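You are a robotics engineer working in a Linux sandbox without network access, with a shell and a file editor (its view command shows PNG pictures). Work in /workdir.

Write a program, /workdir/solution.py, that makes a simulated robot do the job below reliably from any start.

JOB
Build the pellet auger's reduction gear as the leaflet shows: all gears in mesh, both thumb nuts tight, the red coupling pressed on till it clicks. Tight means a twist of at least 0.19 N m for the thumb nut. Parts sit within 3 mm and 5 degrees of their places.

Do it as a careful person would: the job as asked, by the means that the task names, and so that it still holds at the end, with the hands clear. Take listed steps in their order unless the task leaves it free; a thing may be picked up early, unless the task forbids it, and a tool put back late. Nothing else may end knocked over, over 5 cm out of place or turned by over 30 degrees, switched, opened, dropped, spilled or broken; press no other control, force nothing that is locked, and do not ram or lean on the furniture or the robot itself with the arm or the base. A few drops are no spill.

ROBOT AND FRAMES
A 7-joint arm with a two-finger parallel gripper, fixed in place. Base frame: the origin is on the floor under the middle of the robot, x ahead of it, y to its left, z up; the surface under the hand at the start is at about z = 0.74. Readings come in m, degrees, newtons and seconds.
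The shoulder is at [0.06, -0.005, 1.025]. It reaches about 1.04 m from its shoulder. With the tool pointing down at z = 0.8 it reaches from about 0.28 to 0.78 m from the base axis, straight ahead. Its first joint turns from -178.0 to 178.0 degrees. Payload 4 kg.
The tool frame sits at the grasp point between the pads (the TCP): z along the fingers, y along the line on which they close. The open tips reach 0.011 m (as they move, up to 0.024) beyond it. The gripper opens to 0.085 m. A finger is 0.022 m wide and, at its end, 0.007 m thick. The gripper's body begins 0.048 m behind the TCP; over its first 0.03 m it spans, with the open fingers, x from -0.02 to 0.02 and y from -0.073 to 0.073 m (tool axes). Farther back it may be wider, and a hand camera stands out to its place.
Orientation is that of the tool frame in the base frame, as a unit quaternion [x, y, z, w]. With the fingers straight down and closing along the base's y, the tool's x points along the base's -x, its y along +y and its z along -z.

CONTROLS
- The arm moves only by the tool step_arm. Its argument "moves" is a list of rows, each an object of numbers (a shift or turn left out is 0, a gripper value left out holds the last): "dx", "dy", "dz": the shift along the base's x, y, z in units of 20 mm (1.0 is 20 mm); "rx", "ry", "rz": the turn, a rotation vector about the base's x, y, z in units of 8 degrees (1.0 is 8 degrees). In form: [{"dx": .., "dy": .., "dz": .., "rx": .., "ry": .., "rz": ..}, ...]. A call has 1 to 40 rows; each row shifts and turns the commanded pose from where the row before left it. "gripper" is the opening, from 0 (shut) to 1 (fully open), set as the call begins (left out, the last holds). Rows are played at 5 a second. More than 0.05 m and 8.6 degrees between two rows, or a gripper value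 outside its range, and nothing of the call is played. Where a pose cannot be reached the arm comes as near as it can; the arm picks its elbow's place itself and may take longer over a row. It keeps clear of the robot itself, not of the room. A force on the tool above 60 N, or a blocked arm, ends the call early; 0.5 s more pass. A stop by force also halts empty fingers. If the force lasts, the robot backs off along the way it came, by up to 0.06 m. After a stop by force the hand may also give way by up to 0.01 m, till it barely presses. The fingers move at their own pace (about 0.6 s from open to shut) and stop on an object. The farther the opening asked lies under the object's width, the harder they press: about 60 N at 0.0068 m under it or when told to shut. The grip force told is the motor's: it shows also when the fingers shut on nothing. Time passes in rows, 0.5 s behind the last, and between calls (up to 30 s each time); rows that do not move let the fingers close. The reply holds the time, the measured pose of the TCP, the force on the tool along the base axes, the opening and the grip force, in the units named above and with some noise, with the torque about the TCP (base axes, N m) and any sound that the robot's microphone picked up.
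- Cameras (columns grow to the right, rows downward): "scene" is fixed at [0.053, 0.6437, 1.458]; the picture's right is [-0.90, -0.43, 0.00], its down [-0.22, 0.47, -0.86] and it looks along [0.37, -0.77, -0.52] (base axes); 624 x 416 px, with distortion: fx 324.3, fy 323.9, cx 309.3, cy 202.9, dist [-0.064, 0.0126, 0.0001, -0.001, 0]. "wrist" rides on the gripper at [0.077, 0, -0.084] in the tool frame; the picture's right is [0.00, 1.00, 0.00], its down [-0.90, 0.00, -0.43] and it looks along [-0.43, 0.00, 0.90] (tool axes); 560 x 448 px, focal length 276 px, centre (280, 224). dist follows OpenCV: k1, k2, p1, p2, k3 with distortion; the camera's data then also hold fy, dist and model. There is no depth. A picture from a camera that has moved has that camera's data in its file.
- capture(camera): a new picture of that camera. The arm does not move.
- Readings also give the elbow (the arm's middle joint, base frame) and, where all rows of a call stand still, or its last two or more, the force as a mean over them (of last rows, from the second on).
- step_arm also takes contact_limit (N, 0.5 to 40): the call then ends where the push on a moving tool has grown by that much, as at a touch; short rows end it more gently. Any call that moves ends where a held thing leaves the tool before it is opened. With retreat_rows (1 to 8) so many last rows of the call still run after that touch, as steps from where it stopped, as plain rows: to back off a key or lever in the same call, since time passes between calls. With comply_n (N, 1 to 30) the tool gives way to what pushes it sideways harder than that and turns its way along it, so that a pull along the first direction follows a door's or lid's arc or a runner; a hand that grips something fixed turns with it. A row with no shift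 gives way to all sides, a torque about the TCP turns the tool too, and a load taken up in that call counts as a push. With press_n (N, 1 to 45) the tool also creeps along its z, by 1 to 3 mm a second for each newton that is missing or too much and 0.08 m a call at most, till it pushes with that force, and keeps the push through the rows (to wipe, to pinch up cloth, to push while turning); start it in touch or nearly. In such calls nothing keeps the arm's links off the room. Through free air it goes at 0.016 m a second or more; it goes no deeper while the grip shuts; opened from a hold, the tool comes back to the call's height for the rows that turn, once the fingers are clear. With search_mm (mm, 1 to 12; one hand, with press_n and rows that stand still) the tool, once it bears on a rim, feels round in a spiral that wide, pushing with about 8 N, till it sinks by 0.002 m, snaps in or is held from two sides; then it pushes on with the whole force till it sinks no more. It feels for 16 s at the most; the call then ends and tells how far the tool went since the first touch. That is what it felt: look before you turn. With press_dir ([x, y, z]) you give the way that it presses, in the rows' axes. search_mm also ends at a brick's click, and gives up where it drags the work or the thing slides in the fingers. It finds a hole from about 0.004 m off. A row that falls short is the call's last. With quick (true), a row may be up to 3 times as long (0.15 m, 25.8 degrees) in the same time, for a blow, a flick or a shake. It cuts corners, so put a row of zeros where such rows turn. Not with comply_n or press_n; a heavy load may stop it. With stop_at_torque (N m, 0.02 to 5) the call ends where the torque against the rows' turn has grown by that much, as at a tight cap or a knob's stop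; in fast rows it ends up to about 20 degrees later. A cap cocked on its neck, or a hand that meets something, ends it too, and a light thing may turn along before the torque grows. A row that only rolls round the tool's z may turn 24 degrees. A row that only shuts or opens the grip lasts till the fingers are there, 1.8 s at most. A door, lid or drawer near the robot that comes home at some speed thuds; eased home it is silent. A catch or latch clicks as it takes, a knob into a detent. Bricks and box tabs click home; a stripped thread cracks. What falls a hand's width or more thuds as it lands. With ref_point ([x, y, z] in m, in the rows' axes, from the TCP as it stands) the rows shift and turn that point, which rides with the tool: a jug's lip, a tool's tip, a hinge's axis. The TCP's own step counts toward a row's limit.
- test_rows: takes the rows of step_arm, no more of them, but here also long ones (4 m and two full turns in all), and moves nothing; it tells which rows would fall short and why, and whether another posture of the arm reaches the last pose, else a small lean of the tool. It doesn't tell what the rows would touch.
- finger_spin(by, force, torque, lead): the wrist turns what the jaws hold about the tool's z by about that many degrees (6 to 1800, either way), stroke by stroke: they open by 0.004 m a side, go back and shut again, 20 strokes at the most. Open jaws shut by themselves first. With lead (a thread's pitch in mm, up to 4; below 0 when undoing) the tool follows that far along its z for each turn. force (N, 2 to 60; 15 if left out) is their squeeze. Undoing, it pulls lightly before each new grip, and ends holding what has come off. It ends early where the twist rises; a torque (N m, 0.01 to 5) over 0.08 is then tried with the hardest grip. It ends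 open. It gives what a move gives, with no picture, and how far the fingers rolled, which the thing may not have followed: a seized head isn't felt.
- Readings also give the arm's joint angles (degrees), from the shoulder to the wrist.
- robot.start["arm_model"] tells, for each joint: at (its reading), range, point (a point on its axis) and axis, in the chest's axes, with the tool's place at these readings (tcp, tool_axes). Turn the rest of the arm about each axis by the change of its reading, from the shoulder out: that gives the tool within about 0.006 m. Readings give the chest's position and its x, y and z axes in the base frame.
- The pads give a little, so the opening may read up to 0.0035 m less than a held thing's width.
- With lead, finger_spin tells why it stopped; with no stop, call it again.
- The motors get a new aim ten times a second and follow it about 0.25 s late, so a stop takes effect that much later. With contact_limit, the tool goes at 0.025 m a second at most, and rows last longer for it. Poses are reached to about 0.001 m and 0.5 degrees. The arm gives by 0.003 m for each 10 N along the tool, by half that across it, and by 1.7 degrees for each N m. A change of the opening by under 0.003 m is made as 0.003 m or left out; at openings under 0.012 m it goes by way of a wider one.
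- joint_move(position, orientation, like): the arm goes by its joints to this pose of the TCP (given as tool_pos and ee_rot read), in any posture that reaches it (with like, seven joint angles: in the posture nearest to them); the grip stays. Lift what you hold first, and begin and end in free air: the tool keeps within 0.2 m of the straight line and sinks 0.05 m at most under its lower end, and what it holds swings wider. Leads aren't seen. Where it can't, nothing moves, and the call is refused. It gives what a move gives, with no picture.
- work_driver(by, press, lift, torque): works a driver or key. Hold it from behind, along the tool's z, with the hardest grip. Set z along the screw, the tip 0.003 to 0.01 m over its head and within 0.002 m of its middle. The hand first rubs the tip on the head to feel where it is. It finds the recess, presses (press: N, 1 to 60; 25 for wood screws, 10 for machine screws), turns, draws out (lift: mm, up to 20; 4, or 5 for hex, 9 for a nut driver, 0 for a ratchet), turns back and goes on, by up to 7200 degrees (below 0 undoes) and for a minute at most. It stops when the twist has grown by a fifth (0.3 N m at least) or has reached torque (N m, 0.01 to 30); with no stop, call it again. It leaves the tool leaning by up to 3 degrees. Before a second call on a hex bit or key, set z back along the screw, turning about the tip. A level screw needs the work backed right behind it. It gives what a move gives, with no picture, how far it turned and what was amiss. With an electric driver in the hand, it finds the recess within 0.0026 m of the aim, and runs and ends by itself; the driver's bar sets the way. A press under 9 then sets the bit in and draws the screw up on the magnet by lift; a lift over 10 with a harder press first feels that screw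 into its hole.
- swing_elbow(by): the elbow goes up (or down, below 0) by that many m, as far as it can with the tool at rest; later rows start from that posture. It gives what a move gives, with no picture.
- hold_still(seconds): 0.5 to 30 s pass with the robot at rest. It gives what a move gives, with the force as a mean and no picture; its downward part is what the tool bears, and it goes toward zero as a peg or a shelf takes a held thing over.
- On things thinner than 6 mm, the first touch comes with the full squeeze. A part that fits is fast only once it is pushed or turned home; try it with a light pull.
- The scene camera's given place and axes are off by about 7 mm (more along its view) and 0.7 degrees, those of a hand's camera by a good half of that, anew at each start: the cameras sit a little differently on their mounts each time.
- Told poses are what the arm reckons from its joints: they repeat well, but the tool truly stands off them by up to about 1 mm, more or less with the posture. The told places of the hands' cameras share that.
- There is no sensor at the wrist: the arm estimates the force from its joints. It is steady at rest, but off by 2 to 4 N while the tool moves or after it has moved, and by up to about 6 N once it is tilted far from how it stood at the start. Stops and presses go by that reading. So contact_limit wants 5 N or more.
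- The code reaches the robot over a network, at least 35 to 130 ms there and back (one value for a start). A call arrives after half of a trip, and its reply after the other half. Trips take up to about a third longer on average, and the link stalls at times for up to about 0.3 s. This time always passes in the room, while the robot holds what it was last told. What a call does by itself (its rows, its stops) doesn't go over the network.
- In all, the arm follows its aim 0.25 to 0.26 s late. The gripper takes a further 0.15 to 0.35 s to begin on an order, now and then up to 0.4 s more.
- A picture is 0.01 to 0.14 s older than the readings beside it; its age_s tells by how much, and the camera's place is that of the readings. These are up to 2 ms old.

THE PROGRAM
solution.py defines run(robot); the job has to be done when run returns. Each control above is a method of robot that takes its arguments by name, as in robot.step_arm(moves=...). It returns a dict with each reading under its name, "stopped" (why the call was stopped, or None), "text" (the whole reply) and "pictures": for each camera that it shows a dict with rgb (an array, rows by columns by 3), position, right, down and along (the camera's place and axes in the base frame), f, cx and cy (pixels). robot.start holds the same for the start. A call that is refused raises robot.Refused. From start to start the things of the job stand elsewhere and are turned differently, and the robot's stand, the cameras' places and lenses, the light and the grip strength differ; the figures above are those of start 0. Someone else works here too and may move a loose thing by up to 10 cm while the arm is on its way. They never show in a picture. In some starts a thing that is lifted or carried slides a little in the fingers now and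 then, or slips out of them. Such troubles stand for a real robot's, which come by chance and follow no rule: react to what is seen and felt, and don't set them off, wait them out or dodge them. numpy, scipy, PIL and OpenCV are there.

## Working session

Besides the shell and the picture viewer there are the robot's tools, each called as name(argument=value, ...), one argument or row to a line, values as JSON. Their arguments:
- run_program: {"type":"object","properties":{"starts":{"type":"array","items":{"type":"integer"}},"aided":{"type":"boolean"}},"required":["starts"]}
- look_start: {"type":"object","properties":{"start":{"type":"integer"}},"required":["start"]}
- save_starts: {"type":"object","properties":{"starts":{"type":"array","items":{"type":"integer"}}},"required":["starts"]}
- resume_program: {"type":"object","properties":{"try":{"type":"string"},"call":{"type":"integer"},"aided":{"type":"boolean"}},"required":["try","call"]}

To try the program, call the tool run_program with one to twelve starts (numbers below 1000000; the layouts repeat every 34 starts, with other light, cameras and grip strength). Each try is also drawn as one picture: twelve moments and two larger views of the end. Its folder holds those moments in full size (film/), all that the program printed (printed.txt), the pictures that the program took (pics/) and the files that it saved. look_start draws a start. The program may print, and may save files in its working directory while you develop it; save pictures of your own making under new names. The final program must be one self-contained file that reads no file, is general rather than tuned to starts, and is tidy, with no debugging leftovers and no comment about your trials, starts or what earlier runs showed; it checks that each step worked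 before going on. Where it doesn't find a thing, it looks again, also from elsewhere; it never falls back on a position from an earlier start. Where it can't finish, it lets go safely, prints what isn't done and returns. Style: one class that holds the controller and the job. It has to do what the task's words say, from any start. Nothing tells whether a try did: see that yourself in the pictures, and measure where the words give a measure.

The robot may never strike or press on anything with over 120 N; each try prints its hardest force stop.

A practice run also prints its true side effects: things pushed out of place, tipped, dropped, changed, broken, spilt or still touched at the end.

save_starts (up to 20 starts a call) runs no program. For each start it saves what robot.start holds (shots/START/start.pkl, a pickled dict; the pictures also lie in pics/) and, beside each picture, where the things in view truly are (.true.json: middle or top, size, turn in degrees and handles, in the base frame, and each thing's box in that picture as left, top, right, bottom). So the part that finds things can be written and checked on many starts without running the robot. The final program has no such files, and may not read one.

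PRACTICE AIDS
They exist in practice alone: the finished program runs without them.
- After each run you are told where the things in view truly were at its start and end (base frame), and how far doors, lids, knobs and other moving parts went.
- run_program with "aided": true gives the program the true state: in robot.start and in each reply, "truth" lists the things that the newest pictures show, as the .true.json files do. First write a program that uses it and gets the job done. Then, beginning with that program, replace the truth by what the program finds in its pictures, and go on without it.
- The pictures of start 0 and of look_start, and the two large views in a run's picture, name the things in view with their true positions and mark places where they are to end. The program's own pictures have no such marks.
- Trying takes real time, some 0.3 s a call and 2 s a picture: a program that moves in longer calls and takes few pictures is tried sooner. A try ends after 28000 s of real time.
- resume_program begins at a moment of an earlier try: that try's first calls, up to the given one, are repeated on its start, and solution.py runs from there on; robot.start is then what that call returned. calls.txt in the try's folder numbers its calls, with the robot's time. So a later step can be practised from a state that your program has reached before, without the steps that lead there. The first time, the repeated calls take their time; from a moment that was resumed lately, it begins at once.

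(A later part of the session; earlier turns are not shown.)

```bash
cd /workdir && ls && wc -l src/*.py && cat build.sh && cat src/job.py
```

```text
__pycache__
ba.py
build.sh
collect.py
crops.py
dev.py
dv.py
exp.py
gear.py
geo.py
kin.py
lw.py
meas.py
mos.py
pics
rect.py
runs
shots
show.sh
solution.py
src
start0
t_board.py
t_cal.py
t_dbg.py
t_dims.py
t_find.py
t_fitparts.py
t_flank.py
t_gmm.py
t_gmm2.py
t_h0.py
t_hull.py
t_label.py
t_parts.py
t_pix.py
t_plan.py
t_side.py
t_teeth.py
t_teeth2.py
tf.sh
tmp
tr.sh
  453 src/find.py
  201 src/fit.py
  646 src/job.py
  235 src/plan.py
  321 src/shapes.py
   72 src/trace.py
 1928 total
#!/bin/bash
# build.sh [dev N | final]
cd /workdir; cat src/shapes.py src/fit.py src/find.py src/plan.py src/job.py > gear.py
if [ "$1" = dev ]; then (echo "import os; os.environ['OMP_NUM_THREADS']=os.environ['OPENBLAS_NUM_THREADS']='1'"; cat gear.py src/trace.py; echo "DEV_STEPS=${2:-0}") > solution.py; fi
if [ "$1" = final ]; then cp gear.py solution.py; fi


# ------------------------------------------------------------------------------------------------
# The job
# ------------------------------------------------------------------------------------------------

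def step(kind, x, seat, mouth, skew, fall, shaft=0, tight=False):
    """A step of the leaflet; lengths are in mm, in the frame of the base.

    The part goes in at x. Its underside first meets something at the height mouth and ends at
    seat. It may be held up to skew degrees off its axis and let go up to fall above its seat.
    shaft is the width of what stands out of it then; tight tells that it has to be pressed on.
    """
    return Record(kind=kind, x=x, seat=seat, mouth=mouth, skew=skew, fall=fall, shaft=shaft, tight=tight)


STEPS = [
    step('pin', -19.2, 6, 16, 70, 1),
    step('pin', 19.2, 6, 16, 70, 1),
    step('bearing', -57.5, 11, 16, 0, 2.5),
    step('bearing', 57.5, 11, 16, 0, 2.5),
    step('short spacer', 19.2, 16, 63, 70, 38, shaft=8),
    step('wheel', -57.5, 10.5, 19, 70, 1),
    step('double gear', -19.2, 16, 63, 30, 1, shaft=8),
    step('short spacer', -19.2, 43, 63, 70, 12, shaft=8),
    step('double gear', 19.2, 29, 63, 30, 1, shaft=8),
    step('long spacer', -111, 16, 79, 70, 45, shaft=8),
    step('long spacer', 111, 16, 79, 70, 45, shaft=8),
    step('pinion', 57.5, 11.5, 19, 70, 1),
    step('plate', 0, 57, 79, 20, 1),
    step('bearing', -57.5, 62, 87, 0, 6, shaft=9.7, tight=True),
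    step('bearing', 57.5, 62, 81.5, 0, 6, shaft=9.7, tight=True),
    step('nut', -111, 67, 79, 0, 1),
    step('nut', 111, 67, 79, 0, 1),
    step('coupling', -57.5, 71, 87, 0, 1, tight=True),
]
ATTEMPTS = 10
NUT_TORQUE = 0.26
HARDEST_PUSH = 52
FULL_OPENING = 0.085
CAMERA = np.array([0.077, 0, -0.085])
WORK_MIDDLE, WORK_HALF = (0.4, 0.15), 0.85
# The rings of a survey: the camera's distance, height and tilt, and its azimuths about the base.
RINGS = ((0.42, 1.06, 20, range(-60, 61, 30)), (0.60, 1.06, 20, range(60, -61, -20)),
         (0.72, 1.13, 30, range(-55, 56, 22)))


class Setback(Exception):
    """An attempt has gone wrong; the message says what was seen or felt."""


class GearJob:
    """The controller of the arm, what is known of the table, and the job."""

    def __init__(self, robot):
        self.robot = robot
        self.mount = np.zeros(6)
        self.tone = self.base = self.leaflet = self.floor_plan = None
        self.fixtures, self.loose, self.phantoms = [], [], []
        self.done = 0
        self.held = None
        self.clicked = False
        self.note(robot.start)
        self.aim = self.tool

    # The arm ------------------------------------------------------------------------------------

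    def note(self, reply):
        self.tool = pose(reply['tool_pos'], Rotation.from_quat(reply['ee_rot']).as_matrix())
        self.opening, self.joints = reply['gripper_width'], reply['joint angles']
        self.force = np.array(reply.get('mean force', reply['ft_force']))
        self.stopped = reply['stopped'] or ''
        self.clicked |= 'click' in reply['text']

    def call(self, name, **arguments):
        """Runs a control, and checks that a held part is still held as it was."""
        try:
            self.note(getattr(self.robot, name)(**arguments))
        except self.robot.Refused as refusal:
            raise Setback(f'{name} was refused: {refusal}') from refusal
        self.aim = self.tool
        if self.held and ('left the tool' in self.stopped or self.opening < self.held.width - 0.004):
            raise Setback(f'the {self.held.kind} slipped from the fingers')

    def follow(self, poses, stride=0.04, still=0, **options):
        """Moves the tool in straight lines through poses; a stop ends it."""
        rows, last = [], self.aim
        for goal in poses:
            shift = goal.p - last.p
            spin = Rotation.from_matrix(goal.R @ last.R.T).as_rotvec(degrees=True)
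            count = int(max(np.linalg.norm(shift) / stride, np.linalg.norm(spin) / 8.4)) + 1
            values = (np.r_[shift / 0.02, spin / 8] / count).tolist()
            rows += [dict(zip(('dx', 'dy', 'dz', 'rx', 'ry', 'rz'), values))] * count
            last = goal
        rows += [{'dz': 0}] * still
        for first in range(0, len(rows), 40):
            self.call('step_arm', moves=rows[first:first + 40], **options)
            if self.stopped:
                return
        if self.is_at(last, 0.0012, 1):
            self.aim = pose(0.7 * last.p + 0.3 * self.tool.p, self.tool.R)

    def is_at(self, goal, shift, degrees):
        return (np.linalg.norm(goal.p - self.tool.p) < shift
                and np.degrees(Rotation.from_matrix(goal.R @ self.tool.R.T).magnitude()) < degrees)

    def grip(self, opening):
        self.follow([], still=1, gripper=min(1, opening / FULL_OPENING))

    def rise(self, by, **options):
        self.follow([raised(self.aim, by)], **{'stride': 0.015, **options})

    def touch(self, goal, stride=0.0025, limit=6):
        """Moves gently toward a goal; tells whether something was touched."""
        self.follow([goal], stride, contact_limit=limit)
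        return bool(self.stopped)

    def travel(self, goal, opening=None, exact=True):
        """Goes to a pose over everything that is known; if not exact, as near above it as is clear."""
        options = {} if opening is None else {'gripper': min(1, opening / FULL_OPENING)}
        points = hand_points(round(max(self.opening, opening or 0) / MM))
        if self.held:
            points = np.vstack([points, spread(self.held, skin(self.held.kind)[::7])])
        ground = self.ground(0.016)
        if not exact:
            goal = raised(goal, max(0, clash(ground, spread(goal, points)) + 0.012))
        poses = route(self.aim, self.joints[4] + self.joints[6], goal, points, ground)
        self.follow(poses, 0.033 if self.held else 0.045, still=2, **options)
        for _ in range(2):
            if exact and not self.stopped and self.is_at(goal, 0.03, 15) and not self.is_at(goal, 0.002, 1.5):
                self.follow([goal], 0.015, still=2)
        if self.stopped:
            raise Setback(f'the arm was stopped on its way: {self.stopped}')
        if exact and not self.is_at(goal, 0.004, 3):
            raise Setback('the arm fell short of a pose')

    def unwind(self, azimuth):
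        """Brings the arm, high over the table, into its plain posture."""
        self.rise(max(0, 1.0 - self.tool.p[2]), stride=0.04)
        self.call('joint_move', position=(SHOULDER + turn('z', azimuth) @ [0.45, 0, 0]).tolist(),
                  orientation=Rotation.from_matrix(pointing(azimuth, 0)).as_quat().tolist(),
                  like=[-azimuth, 15, 0, 95, 0, 70, 0])

    def push(self, home, most):
        """Presses straight down till the tool is at the height home and stalls, or the force is most.

        The arm gives way sideways under the load; each short stroke takes that back.
        """
        line, rest, sent = self.tool.p, self.force, np.zeros(3)
        trail = [(self.tool.p[2], 0)]
        while trail[-1][1] < most and len(trail) < 40:
            load = self.force - rest
            side = line - self.tool.p + 0.00015 * np.sign(load) * np.maximum(abs(load) - 3, 0)
            stroke = np.r_[np.clip(0.8 * side[:2], -0.002, 0.002),
                           -np.clip(0.0003 * (most + 1 - trail[-1][1]), 0.0005, 0.0025)]
            sent += stroke
            self.call('step_arm', moves=[dict(zip(('dx', 'dy', 'dz'), (stroke / 0.02).tolist())), {'dz': 0}])
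            z, force = self.tool.p[2], self.force[2] - rest[2]
            stalled = any(force > earlier + 12 and level < z + 0.0006 for level, earlier in trail)
            trail.append((z, force))
            if self.stopped or z < home - 0.004 or (z < home + 0.0015 and stalled):
                break
        level = self.tool.p[2]
        if not self.stopped:
            self.aim = pose(line + sent, self.tool.R)
            self.follow([pose([*line[:2], level + 0.0005], self.tool.R)], 0.004, still=1)
        return level

    # What is known ------------------------------------------------------------------------------

    def slot(self, task, z=None):
        """A step's part on the base: in its seat, or at height z above it."""
        return thing(task.kind, local(self.base, task.x, 0, task.seat if z is None else z), self.base.R)

    def assembly(self):
        return [self.base] + [self.slot(task) for task in STEPS[:self.done]] if self.base else []

    def known(self, but=None):
        return self.assembly() + self.fixtures + [part for part in self.loose if part is not but]

    def ground(self, margin, but=None):
        if self.floor_plan is None:
            self.floor_plan = patch(WORK_MIDDLE, WORK_HALF, 0.002, self.leaflet)
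        return relief(self.floor_plan, self.known(but), margin)

    def missing(self):
        kinds = [task.kind for task in STEPS[self.done:]]
        for part in self.loose:
            kinds.remove(part.kind)
        return kinds

    def forget(self, parts):
        self.loose = [part for part in self.loose if not any(part is other for other in parts)]

    # Looking ------------------------------------------------------------------------------------

    def look(self):
        picture = self.robot.capture(camera='wrist')['pictures']['wrist']
        return make_view(picture, self.tool, self.opening, self.mount)

    def look_from(self, tools):
        """Views from poses of the tool, with the hand open."""
        views = []
        for tool in tools:
            self.travel(tool, FULL_OPENING, exact=False)
            views.append(self.look())
        if self.tone is None:
            self.tone = np.median([np.median(tones(view.rgb[:250:4, ::4]), (0, 1)) for view in views], 0)
        for view in views:
            read_view(view, self.tone)
        return views

    def look_round(self, rings, azimuth):
        return self.look_from(
            pose(SHOULDER * [1, 1, 0] + turn('z', azimuth + a) @ ([out, 0, z] - pointing(0, tilt) @ CAMERA),
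                 pointing(azimuth + a, tilt)) for out, z, tilt, azimuths in rings for a in azimuths)

    def look_at(self, point, away=0.115, sides=((0, -0.06), (0, 0.06))):
        """Views of a point from some way off, shifted out and sideways."""
        out, azimuth = bearing_of(point)
        axes = pointing(azimuth, np.clip((out - 0.55) * 110, 0, 35))
        centre = point - axes[:, 2] * away + turn('z', azimuth) @ [max(-0.02, 0.24 - out), 0, 0]
        tools = [pose(centre + turn('z', azimuth) @ [ahead, side, 0], axes) for ahead, side in sides]
        if np.linalg.norm(tools[0].p - self.tool.p) > np.linalg.norm(tools[-1].p - self.tool.p):
            tools.reverse()
        return self.look_from(tools)

    def explain(self, views):
        for view in views:
            paint(view, sheet_of(self.leaflet) + self.known())

    def find_base(self, views, area):
        """Finds the base afresh, with whatever is already built on it."""
        for view in views:
            paint(view, sheet_of(self.leaflet))
        for base in find_slabs('base', views, area):
            near = nearest_views(views, base.p, 8)
            if near and refine(base, near, FLAT, reaches=(12, 8, 6, 4, 3, 2, 1.5, 1)).match > 0.2:
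                if face_label(base, near):
                    self.base = base
                    return True
        return False

    def check_base(self, views, others=()):
        """Corrects the base's place by new views; False if it isn't where it was."""
        base = thing('base', self.base.p, self.base.R)
        refine(base, views, FLAT * [0.3, 0.3, 1, 1, 1, 0.3], self.assembly()[1:] + list(others),
               reaches=(6, 4, 3, 2, 1.5, 1))
        if base.match > 0.3:
            self.base = base
        return base.match > 0.3

    def find_plate(self, views, area):
        self.explain(views)
        for rough in find_slabs('plate', views, area, floors=(TABLE, TABLE + height('board'))):
            plate = fit_plate(rough, nearest_views(views, rough.p, 5), self.known())
            if plate.match > 0.3:
                self.loose.append(plate)

    def find_missing(self, views, area, hints=()):
        if 'plate' in self.missing():
            self.find_plate(views, area)
        self.explain(views)
        wanted = [kind for kind in self.missing() if kind != 'plate']
        self.loose += find_parts(wanted, views, area, self.known(), hints)

    def survey(self, shift=0):
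        """Looks over the whole table and finds everything on it anew."""
        whole = patch(WORK_MIDDLE, WORK_HALF, 0.005, self.leaflet)
        first, views = self.base is None, []
        if first:
            views = self.look_round([(0.55, 1.1, 15, (-10, 20, 50))], shift)
            if not self.find_base(views, whole):
                raise Setback('the base is not in sight')
        views += self.look_round(RINGS, bearing_of(self.base.p)[1] + shift)
        self.leaflet, self.floor_plan = find_leaflet(views, whole) or self.leaflet, None
        whole = patch(WORK_MIDDLE, WORK_HALF, 0.005, self.leaflet)
        if first:
            self.calibrate(views)
        elif not self.check_base(nearest_views(views, self.base.p, 6)):
            self.find_base(views, whole)
        hints, self.fixtures, self.loose = [part for part in self.loose if part.kind != 'plate'], [], []
        self.explain(views)
        for board in find_slabs('board', views, whole, 2):
            refine(board, nearest_views(views, board.p, 8), FLAT, reaches=(8, 6, 4, 3, 2, 1.5, 1))
            self.fixtures += [board] + find_fixtures(board, views)
        for holder in self.fixtures:
            if holder.kind == 'pin holder' and 'pin' in self.missing():
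                self.loose += find_pin(holder, views)
        area = patch(WORK_MIDDLE, WORK_HALF, 0.003, self.leaflet)
        area.free &= hull(area, self.known(), self.leaflet, 0.3 if shift else 0.13)
        for place in self.phantoms:
            row, column = cell(area, place)
            area.free[row - 4:row + 5, column - 4:column + 5] = False
        self.find_missing(views, area, hints)
< truncated lines 353-389 >
        point = np.r_[point[:2], TABLE + 0.02]
        views = self.look_at(point, 0.2, ((-0.05, -0.12), (0.06, -0.04), (-0.05, 0.04), (0.06, 0.12)))
        area = patch(point, 0.26, 0.003, self.leaflet)
        if np.linalg.norm(self.base.p - point) < 0.2 and not self.check_base(views):
            self.find_base(views, area)
        self.find_missing(views, area)

    def search(self, kind):
        """Surveys the table from other places till a part shows; it may be under the plate."""
        for shift in (10, -8, 4):
            self.survey(shift)
            if any(part.kind == kind for part in self.loose):
                return
            self.phantoms = []
            for plate in [part for part in self.loose if part.kind == 'plate']:
                self.uncover(plate)
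                if any(part.kind == kind for part in self.loose):
                    return
        raise Setback(f'no {kind} is in sight')

    def choose(self, kind):
        """A part of a kind, looked at closely; one that lies on the base or the plate comes first."""
        for _ in range(6):
            if not any(part.kind == kind for part in self.loose):
                self.search(kind)
            slabs = [self.base] + [part for part in self.loose if part.kind == 'plate']
            part = min((part for part in self.loose if part.kind == kind), key=lambda part: (
                not any(lies_on(part, slab) for slab in slabs), np.linalg.norm(part.p - self.base.p)))
            seen = self.inspect(part)
            if seen:
                return seen
            if kind in self.missing():
                self.search_near(part.p)
        raise Setback(f'no {kind} is where it seemed to be')

    # Picking up and setting down ----------------------------------------------------------------

    def plan(self, part, goals, skew, fall):
        others = self.ground(0.002, but=part), self.ground(0.006, but=part)
        return plan_carry(part, goals, (self.ground(0.002), others[1]), others, skew, fall)

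    def pick(self, part, plan):
        """Takes a part with the planned grip, after a last look from just above it."""
        top = spread(part, skin(part.kind))[:, 2].max()
        hover = max(0.03, top + 0.012 - spread(plan.tool, UP * 0.024)[2])
        self.travel(raised(plan.tool, hover), plan.held.width + ROOM)
        others = [other for other in self.known(but=part) if np.linalg.norm(other.p - part.p) < 0.2]
        seen = refine(thing(part.kind, part.p, part.R), [self.look()], [0.001, 0.001] + [1e-4] * 4, others,
                      reaches=(3, 2, 1.5, 1))
        shift = middle(seen) - middle(part)
        if seen.match < 0.2 or np.linalg.norm(shift) > 0.004:
            raise Setback(f'the {part.kind} is no longer where it was')
        grasp = pose(plan.tool.p + shift, plan.tool.R)
        self.follow([raised(grasp, hover - 0.004)])
        if self.touch(grasp, 0.005, 8) and self.tool.p[2] > grasp.p[2] + 0.0015:
            raise Setback(f'the hand met something on its way to the {part.kind}')
        self.follow([grasp], still=1)
        lift = self.tool.p[2] - grasp.p[2]
        self.grip(0)
        if abs(self.opening - plan.held.width) > 0.003:
            raise Setback(f'the fingers did not close on the {part.kind}')
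        self.forget([part])
        self.held = Record(**{**vars(plan.held), 'p': plan.held.p - grasp.R[2] * lift})
        self.rise(0.02, stride=0.005)
        self.rise(0.025, still=1)
        self.held = fit_held(self.held, self.look(), self.tool)

    def let_go(self):
        """Opens the fingers where they are and takes them straight up."""
        width, self.held = self.opening, None
        self.grip(width + 0.008)

    def set_down(self, goal):
        """Sets the held part down by touch; gives it as it should then lie."""
        self.travel(raised(tool_for(goal, self.held), 0.025))
        self.held = fit_held(self.held, self.look(), self.tool)
        tool = tool_for(goal, self.held)
        self.follow([raised(tool, 0.008)], 0.01)
        self.touch(raised(tool, -0.008), 0.002, 5)
        part = carried(self.tool, self.held)
        self.let_go()
        self.rise(0.02, stride=0.006)
        self.loose.append(part)
        return part

    def set_aside(self, part, avoid=()):
        """Moves a part to a free spot, as nearly upright as one carry can make it."""
        ground = relief(self.floor_plan, self.known(but=part) + list(avoid), 0.004)
        goals = rest_goals(part, ground, hull(ground, self.known(but=part)[:1] + self.fixtures, self.leaflet, 0))
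        plan = self.plan(part, goals, 180, 0.003)
        if plan:
            self.pick(part, plan)
            return self.set_down(plan.goal)
        return None

    def clear(self, parts):
        """Moves parts out of the way; tells whether there were any."""
        for part in parts:
            part = self.inspect(part) if any(part is other for other in self.loose) else None
            if part:
                self.set_aside(part, avoid=[part])
        return bool(parts)

    def uncover(self, plate):
        """Moves the plate off what it may hide, and looks there."""
        self.clear([part for part in self.loose if lies_on(part, plate)])
        self.clear([part for part in self.loose if part.kind == 'plate'])
        self.search_near(plate.p)

    def fetch(self, task):
        """Takes a part for a step, with a grip by which it can be fitted; gives the plan."""
        part = self.choose(task.kind)
        for _ in range(5):
            slabs = [self.base] + [part] * (task.kind == 'plate')
            if self.clear([other for other in self.loose if other is not part
                           and any(lies_on(other, slab) for slab in slabs)]):
                part = self.choose(task.kind)
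                continue
            turns = range(0, 360, 180 if task.kind == 'plate' else 15)
            goals = [Record(p=self.slot(task).p, R=self.base.R @ turn('z', spin), spin=spin, cost=0)
                     for spin in turns]
            plan = self.plan(part, goals, task.skew, task.fall * MM)
            if plan:
                self.pick(part, plan)
                return plan
            moved = self.set_aside(part)
            if not moved:
                self.clear(sorted((other for other in self.loose if other is not part),
                                  key=lambda other: np.linalg.norm(middle(other) - middle(part)))[:1])
            part = (moved and self.inspect(moved)) or self.choose(task.kind)
        raise Setback(f'the {task.kind} cannot be gripped in a way that fits')

    # Fitting ------------------------------------------------------------------------------------

    def over_slot(self, task, plan, z):
        """The tool's pose with the held part's underside at height z over a step's place."""
        return tool_for(pose(self.slot(task, z).p, self.base.R @ turn('z', plan.goal.spin)), self.held)

    def level(self):
        """The height (mm) of the held part's underside in the base's frame."""
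        return (spread(self.tool, self.held.p)[2] - self.base.p[2]) / MM

    def line_up(self, task, plan):
        """Brings the held part just over its place, correcting both by what the camera sees."""
        top = max(task.mouth, 87 if task.kind == 'plate' else 24 if task.kind == 'pinion' else 0)
        self.travel(self.over_slot(task, plan, top + 22))
        for z in (top + 7, top + 3):
            view = self.look()
            self.held = fit_held(self.held, view, self.tool)
            if not self.check_base([view], [carried(self.tool, self.held)]):
                raise Setback('the base is no longer where it was')
            self.follow([self.over_slot(task, plan, z)], 0.008, still=2)

    def feel(self, **options):
        """Presses the held part down lightly, and lets the arm feel for the way in."""
        self.call('step_arm', moves=[{'dz': 0}] * 8, press_n=9, press_dir=[0, 0, -1], **options)

    def wiggle(self, degrees):
        """Turns the held gear about its own axis, so that its teeth can find their gaps."""
        part = carried(self.aim, self.held)
        self.follow([tool_for(pose(part.p + UP * 0.001, turn('z', degrees) @ part.R), self.held)])

    def lower(self, task, plan):
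        """Lowers the held part into its place; tells whether it is far enough in to go on."""
        enough = task.seat + plan.lift / MM + 1.5
        if task.tight or task.kind == 'nut':
            enough = task.mouth - 2
        for remedy in range(6):
            self.touch(raised(self.aim, (task.seat + plan.lift / MM - 1.5 - self.level()) * MM))
            if self.level() < enough:
                return True
            at_mouth = self.level() > task.mouth - 2.5 and (task.kind != 'pinion' or self.level() < 21.5)
            if at_mouth and remedy > 2:
                return False
            if at_mouth and (task.kind != 'plate' or remedy == 1):
                self.feel(search_mm=4)
            elif task.kind in RIMS and remedy != 3:
                self.wiggle((9, -18, 14)[remedy % 3])
            else:
                self.feel(comply_n=2)
            if self.level() < enough and self.force[2] > 4:
                return True
        return self.level() < task.mouth - 5

    def press_home(self, task, z):
        """Presses a part, now at height z, down with the finger tips; gives its height after."""
        opening = task.shaft * MM + 0.003 if task.shaft else 0
        tips = height(task.kind) + finger_reach(opening)
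        axes = min((self.base.R @ pointing(spin, 0) for spin in (0, 180)),
                   key=lambda axes: -np.trace(axes @ self.tool.R.T))
        if angle(self.tool.R[:, 2], -UP) < 2:
            axes = pointing(heading(self.tool.R[:, 0]), 0)
        above = pose(self.slot(task, z + 5).p + UP * tips, axes)
        self.follow([pose([*self.aim.p[:2], max(self.aim.p[2], above.p[2])], self.aim.R)], 0.01)
        self.grip(opening)
        if self.is_at(above, 0.006, 3):
            self.follow([above], still=1)
        else:
            self.travel(above)
        home = self.slot(task).p[2] + tips
        self.touch(pose([*above.p[:2], home - 0.002], axes))
        firm = task.kind in ('bearing', 'coupling')
        return task.seat + (self.push(home, HARDEST_PUSH if firm else 20) - home) / MM

    def tighten(self, task, z):
        """Spins the nut that the hand holds at height z on its stud down till it is tight."""
        lift = self.tool.p[2] - z * MM
        self.held = None
        for _ in range(6):
            self.call('finger_spin', by=1800, force=15, torque=NUT_TORQUE, lead=1.25)
            if 'twist' in self.stopped:
                return (self.tool.p[2] - lift) / MM
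        raise Setback('the nut does not come tight')

    def seen_height(self, task):
        """The height at which the camera finds a step's part over its place, or None."""
        top = self.slot(task).p[2] + height(task.kind) + finger_reach(self.opening)
        self.travel(pose([*self.aim.p[:2], max(self.aim.p[2], top + 0.025)], self.aim.R), exact=False)
        self.grip(max(0.05, self.opening))
        views = [self.look()]
        for again in (False, True):
            if again:
                views = self.look_at(middle(self.slot(task)), 0.12)
            self.check_base(views, [self.slot(task)])
            part = find_on_axis(self.slot(task), task.mouth + 2 - task.seat, views, self.assembly())
            z = (part.p - self.base.p)[2] / MM
            if part.match > 0.35 and (again or z < task.seat + 1.8):
                return z
        return None

    def fit_part(self, task):
        """One attempt at a step: fetches the part, puts it in its place and checks that it sits."""
        plan = self.fetch(task)
        for _ in range(3):
            self.line_up(task, plan)
            if self.lower(task, plan):
                break
            self.rise((task.mouth + 10 - self.level()) * MM, stride=0.005)
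        else:
            raise Setback(f'the {task.kind} does not go in')
        if task.tight:
            self.push(self.over_slot(task, plan, task.seat + plan.lift / MM).p[2], 25)
        z = self.level()
        if task.kind == 'nut':
            self.tighten(task, z)
        else:
            self.let_go()
            if task.kind in ('bearing', 'coupling'):
                self.press_home(task, z)
        self.confirm(task)

    def confirm(self, task):
        """Checks that a step's part sits in its place; one that stands high is pressed home."""
        for _ in range(2):
            z = self.seen_height(task)
            if z is None:
                raise Setback(f'the {task.kind} is not seen in its place')
            if z < task.seat + 1.8:
                return
            if task.kind != 'nut':
                self.press_home(task, z)
        raise Setback(f'the {task.kind} stands too high')

    def recover(self):
        """Frees the hand after a setback, and looks for what may have fallen or been moved."""
        place = self.tool.p + self.tool.R[:, 2] * 0.02
        held, self.held = self.held, None
        if held:
            self.follow([], still=3)
        if held and self.opening > 0.004:
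            self.held = Record(**{**vars(held), 'width': self.opening})
            self.rise(0.03, stride=0.006)
            part, ground = carried(self.tool, held), self.ground(0.004)
            goals = rest_goals(part, ground, hull(ground, [self.base] + self.fixtures, self.leaflet, 0))
            self.set_down(min(goals, key=lambda goal: goal.cost + strain(tool_for(goal, held))))
        else:
            self.grip(self.opening + 0.008)
            self.rise(0.04)
        if abs(self.joints[2]) > 60 or abs(self.joints[4]) > 120:
            self.unwind(bearing_of(place)[1])
        if self.base:
            self.search_near(place)

    def run(self):
        setbacks = 0
        while self.done < len(STEPS) and setbacks < ATTEMPTS:
            try:
                if setbacks:
                    self.recover()
                if not self.fixtures:
                    self.unwind(0)
                    self.survey(-15 * setbacks)
                self.fit_part(STEPS[self.done])
                self.done, setbacks = self.done + 1, 0
            except Setback as setback:
                print(f'Step {self.done + 1}: {setback}.')
                setbacks += 1
        self.finish()

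    def finish(self):
        """Leaves the hand empty and clear of the work, and says how far the job has come."""
        try:
            if self.held:
                self.touch(raised(self.aim, -0.15), 0.005)
                self.let_go()
            self.rise(0.08)
        except Setback as setback:
            print(f'While clearing the hand: {setback}.')
        left = [task.kind for task in STEPS[self.done:]]
        print(f'Not fitted: {", ".join(left)}.' if left else 'The reduction gear is built.')


def run(robot):
    GearJob(robot).run()
```

```bash
cd /workdir && sed -n 262,310p src/job.py; cat src/fit.py; cat src/trace.py
```

```text
            self.find_plate(views, area)
        self.explain(views)
        wanted = [kind for kind in self.missing() if kind != 'plate']
        self.loose += find_parts(wanted, views, area, self.known(), hints)

    def survey(self, shift=0):
        """Looks over the whole table and finds everything on it anew."""
        whole = patch(WORK_MIDDLE, WORK_HALF, 0.005, self.leaflet)
        first, views = self.base is None, []
        if first:
            views = self.look_round([(0.55, 1.1, 15, (-10, 20, 50))], shift)
            if not self.find_base(views, whole):
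                raise Setback('the base is not in sight')
        views += self.look_round(RINGS, bearing_of(self.base.p)[1] + shift)
        self.leaflet, self.floor_plan = find_leaflet(views, whole) or self.leaflet, None
        whole = patch(WORK_MIDDLE, WORK_HALF, 0.005, self.leaflet)
        if first:
            self.calibrate(views)
        elif not self.check_base(nearest_views(views, self.base.p, 6)):
            self.find_base(views, whole)
        hints, self.fixtures, self.loose = [part for part in self.loose if part.kind != 'plate'], [], []
        self.explain(views)
        for board in find_slabs('board', views, whole, 2):
            refine(board, nearest_views(views, board.p, 8), FLAT, reaches=(8, 6, 4, 3, 2, 1.5, 1))
            self.fixtures += [board] + find_fixtures(board, views)
        for holder in self.fixtures:
            if holder.kind == 'pin holder' and 'pin' in self.missing():
                self.loose += find_pin(holder, views)
        area = patch(WORK_MIDDLE, WORK_HALF, 0.003, self.leaflet)
        area.free &= hull(area, self.known(), self.leaflet, 0.3 if shift else 0.13)
        for place in self.phantoms:
            row, column = cell(area, place)
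            area.free[row - 4:row + 5, column - 4:column + 5] = False
        self.find_missing(views, area, hints)

    def calibrate(self, views):
        """Finds how the camera sits on the hand, from views of the base from all sides."""
        out, azimuth = bearing_of(self.base.p)
        over = SHOULDER * [1, 1, 0] + turn('z', azimuth) @ [min(out - 0.04, 0.62), 0, 0.905]
        views += self.look_from(pose(over, pointing(azimuth + roll, tilt))
                                for roll, tilt in ((100, 0), (50, 20), (-50, -15), (-100, 0)))
        refine(self.base, nearest_views(views, self.base.p, 10), FLAT,
               reaches=(12, 8, 6, 4, 3, 2, 1.5, 1, 1), mount=self.mount)
        for view in views:
            place_view(view, self.mount)

    def inspect(self, part):
        """Looks closely at a part and its neighbours; gives the part as it lies now, or None."""
        centre = middle(part)


# ------------------------------------------------------------------------------------------------
# Pictures, and the fit of a shape's edges to them
# ------------------------------------------------------------------------------------------------

ROWS = 380
EDGE = 0.035
MOUNT_SLACK = np.array([0.004] * 3 + [0.008] * 3)
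FLAT = np.array([0.01, 0.01, 1e-5, 1e-5, 1e-5, 0.1])
LEVEL = np.array([0.004, 0.004, 0.004, 1e-5, 1e-5, 0.1])
FREE = np.array([0.004, 0.004, 0.004, 0.2, 0.2, 0.1])


def make_view(picture, tool, opening, mount):
    """A wrist picture, taken with the tool at that pose, made ready for measuring."""
    left, _, right = np.linalg.svd(np.c_[picture['right'], picture['down'], picture['along']])
    view = Record(rgb=picture['rgb'][:ROWS], f=picture['f'], cx=picture['cx'], cy=picture['cy'],
                  told=(np.array(picture['position'], float), left @ right))
    place_view(view, mount)
    view.image = np.sqrt(view.rgb.astype('f4') / 255 + 0.02)
    v, u = np.mgrid[ROWS - 140:ROWS:2, 0:view.rgb.shape[1]:2] + 0.5
    rays, eye = rays_at(view, u.ravel(), v.ravel()) @ tool.R, (view.eye - tool.p) @ tool.R
    depth = np.min([enter_box((box[3:] - box[:3]) / 2, eye - (box[3:] + box[:3]) / 2, rays)[0]
                    for box in hand_boxes(opening)[:-3]], axis=0)
    depth = cv2.erode(np.minimum(depth, 9).reshape(u.shape).astype('f4'), np.ones((3, 3)))
    view.hand = np.zeros(view.rgb.shape[:2], 'f2')
    view.hand[2:, 2:-2] = 9
    view.hand[-140:-2, 2:-2] = depth.repeat(2, 0).repeat(2, 1)[:-2, 2:-2]
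    view.hand[-2:] = 0
    return view


def place_view(view, mount):
    """Corrects the told place of the camera by how it sits on its mount: a shift, then a turn."""
    eye, axes = view.told
    view.eye = eye + axes @ mount[:3]
    view.axes = axes @ Rotation.from_rotvec(mount[3:]).as_matrix()


def rays_at(view, u, v):
    return np.c_[(u - view.cx) / view.f, (v - view.cy) / view.f, np.ones(np.size(u))] @ view.axes.T


def project(view, points):
    """Pixel columns and rows of points, and their depth."""
    x, y, z = np.moveaxis((points - view.eye) @ view.axes, -1, 0)
    z = np.maximum(z, 1e-3)
    return view.cx + view.f * x / z, view.cy + view.f * y / z, z


def pixel(view, u, v):
    """The flat index of the nearest pixel; what lies outside falls on the picture's border."""
    rows, columns = view.hand.shape
    return (np.clip(v + 0.5, 0, rows - 1).astype(int) * columns
            + np.clip(u + 0.5, 0, columns - 1).astype(int))


def in_sight(view, points):
    u, v, z = project(view, points)
    return view.hand.flat[pixel(view, u, v)] > z


def sample(image, u, v):
    return cv2.remap(image, np.atleast_2d(u).astype('f4'), np.atleast_2d(v).astype('f4'),
                     cv2.INTER_LINEAR, borderMode=cv2.BORDER_REPLICATE)


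def edge_offsets(view, item, others, reach):
    """How far the picture's edges lie from a thing's, looked for within reach pixels.

    Gives the edge points, the pixels that each gains across its edge per m of shift, the
    offsets and how distinct each edge is (0 to 1).
    """
    eye = (view.eye - item.p) @ item.R
    step = float(np.clip(round(2.2 * np.linalg.norm(eye) / view.f / MM * 2) / 2, 1, 4))
    rows = outline(item.kind, eye, step)
    points, along = item.p + rows[:, :3] @ item.R.T, rows[:, 3:] @ item.R.T
    seen = in_sight(view, points) & ~hidden(points, view.eye, others)
    points, along = points[seen], along[seen]
    u, v, z = project(view, points)
    if not len(points):
        return points, points, u, u
    right, down, ahead = view.axes.T
    du = (view.f * right - (u - view.cx)[:, None] * ahead) / z[:, None]
    dv = (view.f * down - (v - view.cy)[:, None] * ahead) / z[:, None]
    nu, nv = unit(np.c_[-(dv * along).sum(1), (du * along).sum(1)]).T[:, :, None]
    s = np.arange(-np.ceil(reach) - 1, np.ceil(reach) + 1.1, 0.5)
    strip = sum(sample(view.image, u[:, None] + nu * s + side * nv, v[:, None] + nv * s - side * nu)
                for side in (-0.7, 0.7)) / 2
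    slope = np.linalg.norm(strip[:, 2:] - strip[:, :-2], axis=2)
    s, inner = s[2:-2], slope[:, 1:-1]
    sharp = ((inner >= slope[:, :-2]) & (inner > slope[:, 2:])) / (1 + EDGE ** 2 / (inner ** 2 + 1e-9))
    best = (sharp * inner ** 0.3 * np.exp(-(s / reach) ** 2)).argmax(1)
    k = np.arange(len(best))
    a, b, c = slope[k, best], slope[k, best + 1], slope[k, best + 2]
    offset = s[best] + np.clip(0.25 * (a - c) / np.minimum(a - 2 * b + c, -1e-6), -0.3, 0.3)
    return points, nu * du + nv * dv, offset, sharp[k, best]


def set_teeth(item, views):
    """Spins a gear about its axis so that its teeth lie where the pictures show them."""
    radius, *faces = RIMS[item.kind]
    count, root, _ = TEETH[radius]
    wave = 0
    for view in views:
        z = faces[int((view.eye - item.p) @ item.R[:, 2] > faces[0] * MM)]
        ring = circle(radius, z, 0.7)[:, :3] * MM
        rings = [item.p + (ring * [r / radius, r / radius, 1]) @ item.R.T for r in (radius, root - 1.2)]
        tooth, face = (sample(view.image, *project(view, points)[:2])[0] for points in rings)
        gap = np.linalg.norm(tooth - face, axis=1)
        wave -= (in_sight(view, rings[0]) * (gap - gap.mean())
                 * np.exp(1j * count * np.arctan2(ring[:, 1], ring[:, 0]))).sum()
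    item.R = item.R @ turn('z', np.degrees(np.angle(wave)) / count)


def refine(item, views, slack, others=(), reaches=(4, 3, 2, 1.5, 1), frame=np.eye(3), mount=None):
    """Moves a thing till its edges lie on the pictures' edges.

    slack is how far it may be off: three shifts (m) and three turns (rad) along frame's axes.
    If the camera's mount is given, that is fitted too. Sets match, the share of edges found.
    """
    count = 6 if mount is None else 12
    stiffness = np.diag(1 / np.r_[slack, MOUNT_SLACK][:count] ** 2)
    moved = np.zeros(count) if mount is None else np.r_[np.zeros(6), mount]
    for reach in reaches:
        if item.kind in RIMS:
            set_teeth(item, views)
        pivot = middle(item)
        pieces = pieces_of(item)
        rows, offsets, weights = [], [], []
        for view, piece in product(views, pieces):
            blockers = [other for other in [*pieces[2:], *others] if other is not piece]
            points, gain, offset, weight = edge_offsets(view, piece, blockers, reach)
            rows.append(np.c_[gain @ frame, np.cross(points - pivot, gain) @ frame, -gain @ view.axes,
                              -np.cross(points - view.eye, gain) @ view.axes][:, :count])
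            offsets.append(offset)
            weights.append(weight)
        rows, offsets, weights = np.vstack(rows), np.hstack(offsets), np.hstack(weights)
        step, scale = np.zeros(count), max(0.5, reach / 2.5)
        for _ in range(4):
            w = weights / (1 + ((offsets - rows @ step) / scale) ** 2) / (2 * scale) ** 2
            normal = rows.T @ (rows * w[:, None]) + stiffness
            step = np.linalg.solve(normal, rows.T @ (w * offsets) - stiffness @ moved)
        moved += step
        spin = Rotation.from_rotvec(frame @ step[3:6]).as_matrix()
        item.p, item.R = pivot + frame @ step[:3] + spin @ (item.p - pivot), spin @ item.R
        if mount is not None:
            mount[:] = moved[6:]
            for view in views:
                place_view(view, mount)
    item.match = float(weights @ np.exp(-((offsets - rows @ step) / 0.8) ** 2) / (len(weights) + 10))
    return item


def hand_view(view, tool):
    """A view in the frame of the tool, with a map of the edges that run across the picture."""
    gx, gy = ((cv2.Sobel(view.image, -1, dx, 1 - dx, scale=1 / 8) ** 2).sum(2) for dx in (1, 0))
    ridges = np.sqrt(gy / (gx + gy + (0.6 * EDGE) ** 2)) * (gx + gy) ** 0.2
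    ridges = cv2.GaussianBlur(ridges, (0, 0), 0.8) - cv2.GaussianBlur(ridges, (0, 0), 2.5)
    return Record(**{**vars(view), 'eye': (view.eye - tool.p) @ tool.R, 'axes': tool.R.T @ view.axes,
                     'ridges': ridges})


def imprint(held, view, tool):
    """How a part looks that has just been gripped: points in its own frame, and the edges there."""
    view = hand_view(view, tool)
    v, u = np.indices(view.hand.shape).reshape(2, -1)
    rays = rays_at(view, u, v)
    near = np.flatnonzero(np.linalg.norm(np.cross(unit(rays), middle(held) - view.eye), axis=1)
                          < np.linalg.norm(half_size(held.kind)))
    depth = np.full(view.hand.shape, 9, 'f4')
    depth.flat[near] = np.minimum(cast(held.kind, (view.eye - held.p) @ held.R, rays[near] @ held.R)[0], 9)
    depth = cv2.erode(depth, np.ones((5, 1))).ravel()
    on = np.flatnonzero(depth < view.hand.ravel())
    on = on[::len(on) // 6000 * 2 + 1]
    return (view.eye + rays[on] * depth[on, None] - held.p) @ held.R, view.ridges.flat[on]


def fit_held(held, view, tool):
    """A held part's pose in the tool's frame, found by comparing a picture with its imprint.

    One picture hardly tells a shift along the line of sight, so the likeliest move comes first:
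    down under its weight. A shift to the side or a swing has to show better than that.
    """
    view, (points, ridges) = hand_view(view, tool), held.imprint
    frame = turn('y', heading(-tool.R[2, [2, 0]]))
    pads, tries = UP * (finger_reach(held.width) - 0.006), []
    moves = [(0, sunk, 0) for sunk in np.arange(-6, 20, 0.5)] + [(aside, 0, 0) for aside in np.arange(-8, 8.5, 0.5)]
    moves += [(0, sunk, swing) for sunk in np.arange(-2, 16) for swing in (-25, -18, -12, -7, -3, 3, 7, 12, 18, 25)]
    for aside, sunk, swing in moves:
        spin = turn('y', swing)
        item = Record(**{**vars(held), 'R': spin @ held.R,
                         'p': pads + spin @ (held.p - pads) + frame @ [aside, 0, sunk] * MM})
        places = spread(item, points)
        seen = sample(view.ridges, *project(view, places)[:2])[0] * in_sight(view, places)
        item.match = float(unit(seen) @ unit(ridges))
        doubt = (0.06 * bool(aside or sunk or swing) + 0.004 * abs(sunk) + 0.015 * abs(aside)
                 + 0.06 * bool(aside) + (0.12 + 0.004 * abs(swing)) * bool(swing))
        tries.append((item.match - doubt, item))
    return max(tries, key=FIRST)[1]


# ---- DEV TRACE (not part of the final program) ----
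import pickle as _pk, time as _tm, traceback as _tb, resource as _rs
_T = open('trace.txt', 'w'); _V = open('views.pkl', 'wb'); _S = Record(t=0, n=0, depth=0, calls=0, job=None, truth=None)
np.set_printoptions(precision=4, suppress=True, linewidth=200)
def _f(x):
    if isinstance(x, Record):
        if hasattr(x, 'seat'): return f'<{x.kind} {x.x} {x.seat}>'
        if hasattr(x, 'rgb'): return f'v{x.n}'
        if hasattr(x, 'tool'): return f'<plan c{x.cost:.2f} skew{angle(x.held.R[:,2],-UP):.0f} tilt{angle(x.tool.R[:,2],-UP):.0f} held{np.round(x.held.p*1e3,1)} w{x.held.width*1e3:.0f} lift{x.lift*1e3:.1f} q{np.round(posture(x.tool))} goal{x.goal.p} gt{angle(x.goal.R[:,2],UP):.0f} q{np.round(posture(tool_for(x.goal,x.held)))}>'
        if hasattr(x, 'width'): return f'<held {x.kind} {np.round(x.p*1e3,1)} a{heading(-x.R[[2,0],2]):.1f} m{getattr(x,"match",0):.2f}>'
        if hasattr(x, 'kind'): return f'<{x.kind} {x.p} t{angle(x.R[:,2],UP):.0f}' + (f' y{heading(x.R[:,0]):.1f}' if x.kind in SLABS else '') + ''.join(f' {k[0]}{getattr(x,k):.2f}' for k in ('match', 'quality') if hasattr(x, k)) + '>'
        if hasattr(x, 'p'): return f'<{x.p} y{heading(x.R[:,0]):.0f} t{angle(x.R[:,2],-UP):.0f}>'
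        return '<rec>'
    if isinstance(x, (list, tuple)): return '[' + ','.join(map(_f, x[:24])) + ']'
    if isinstance(x, (float, np.floating)): return f'{x:.4g}'
    return str(x)[:200]
def _w(s): _T.write(f'{_S.t:6.1f} ' + ' ' * _S.depth + s + '\n'); _T.flush()
def _state(j): return dict(base=j.base, loose=list(j.loose), fixtures=j.fixtures, leaflet=j.leaflet, done=j.done, held=j.held, mount=j.mount.copy(), tone=j.tone)
def _wrap(name, owner, show=(), quiet=False):
    f = getattr(owner, name) if owner else globals()[name]
    def g(*a, **k):
        c = _tm.process_time(); args = ' '.join(_f(a[i]) for i in show if i < len(a))
        if not quiet: _w(f'{name} {args}'); _S.depth += 1
        try: r = f(*a, **k)
        except Setback as e:
            if not getattr(e, 'seen', 0): _w(f'!! {e}'); e.seen = 1
            raise
        finally: _S.depth -= not quiet
        c = _tm.process_time() - c
        if quiet or r is not None: _w(f'{name}{" "+args if quiet else ""} -> {_f(r)}' + (f' cpu{c:.1f}' if c > 1 else '') + (f' {_f(_S.job.base)}' if 'base' in name else ''))
        if name in ('survey', 'search_near'): _w(f'loose {_f(_S.job.loose)} missing {_S.job.missing()} mount {_S.job.mount} cpu{c:.1f}')
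        return r
    setattr(owner, name, g) if owner else globals().__setitem__(name, g)
for _n, _s in dict(survey=(1,), inspect=(1,), search_near=(1,), search=(1,), pick=(1,), set_down=(1,), set_aside=(1,), line_up=(), lower=(), press_home=(2,), tighten=(2,), seen_height=(), fit_part=(1,), recover=(), push=(1, 2), unwind=(), uncover=()).items(): _wrap(_n, GearJob, _s)
for _n, _s in dict(plan=(), check_base=(1,), find_base=()).items(): _wrap(_n, GearJob, _s, True)
for _n, _s in dict(find_parts=(0,), fit_held=(1,), find_on_axis=(2,), find_pin=(), fit_plate=()).items(): _wrap(_n, None, _s, True)
_look = GearJob.look
def _look2(j):
    v = _look(j); v.n = _S.n; _S.n += 1
    _pk.dump(dict(n=v.n, t=_S.t, picture=_S.pic, tool=j.tool, opening=j.opening, state=_state(j), truth=_S.truth), _V); _V.flush()
    _w(f'look v{v.n}'); return v
GearJob.look = _look2
_follow = GearJob.follow
def _follow2(j, poses, *a, **k):
    _S.goal = poses[-1] if len(poses) else None
    try: return _follow(j, poses, *a, **k)
    finally: _S.goal = None
GearJob.follow = _follow2; _S.goal = None
class _Proxy:
    def __init__(s, r): s.r = r; s.start = r.start; s.Refused = r.Refused
    def __getattr__(s, name):
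        def g(**k):
            r = getattr(s.r, name)(**k); _S.calls += 1; _S.truth = r.get('truth', _S.truth)
            if name == 'capture': _S.pic = r['pictures']['wrist']; return r
            _S.t = r['time']; p = np.array(r['tool_pos'])
            ex = [l for l in r['text'].split('\n') if not l.startswith(('time', 'tool_pos', 'ee_rot', 'ft_force', 'torque', 'gripper_w', 'finger_f', 'joint ang', 'elbow', 'chest', 'joints allow', 'taken', 'mean force'))]
            o = {a: (len(b) if a == 'moves' else round(b, 2) if isinstance(b, float) else b) for a, b in k.items() if a not in ('position', 'orientation', 'like', 'press_dir')}
            e = ''
            if _S.goal: e = f' e{np.round((p-_S.goal.p)*1e3,1)} {np.degrees(Rotation.from_matrix(Rotation.from_quat(r["ee_rot"]).as_matrix()@_S.goal.R.T).magnitude()):.1f}'
            h = _S.job and _S.job.held and _S.job.base
            if h: e += ' L%.1f' % ((p + Rotation.from_quat(r['ee_rot']).as_matrix() @ _S.job.held.p - _S.job.base.p)[2] * 1e3)
            _w(f'.{_S.calls} {name[:5]} {str(o)[1:-1].replace(chr(39),"")} p{p}{e} F{np.round(r.get("mean force", r["ft_force"]),1)} w{r["gripper_width"]} q{np.round(r["joint angles"]).astype(int)} {" | ".join(ex)[:230]}')
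            return r
        return g
def run(robot):
    _S.job = j = GearJob(_Proxy(robot)); t = _tm.time()
    if DEV_STEPS: STEPS[:] = STEPS[:DEV_STEPS]
    try: j.run()
    except Exception: _w(_tb.format_exc()); print(_tb.format_exc()[-400:])
    print('sim %.0f real %.0f cpu %.0f MB %.0f' % (_S.t, _tm.time() - t, _tm.process_time(), _rs.getrusage(0).ru_maxrss / 1e3))
```

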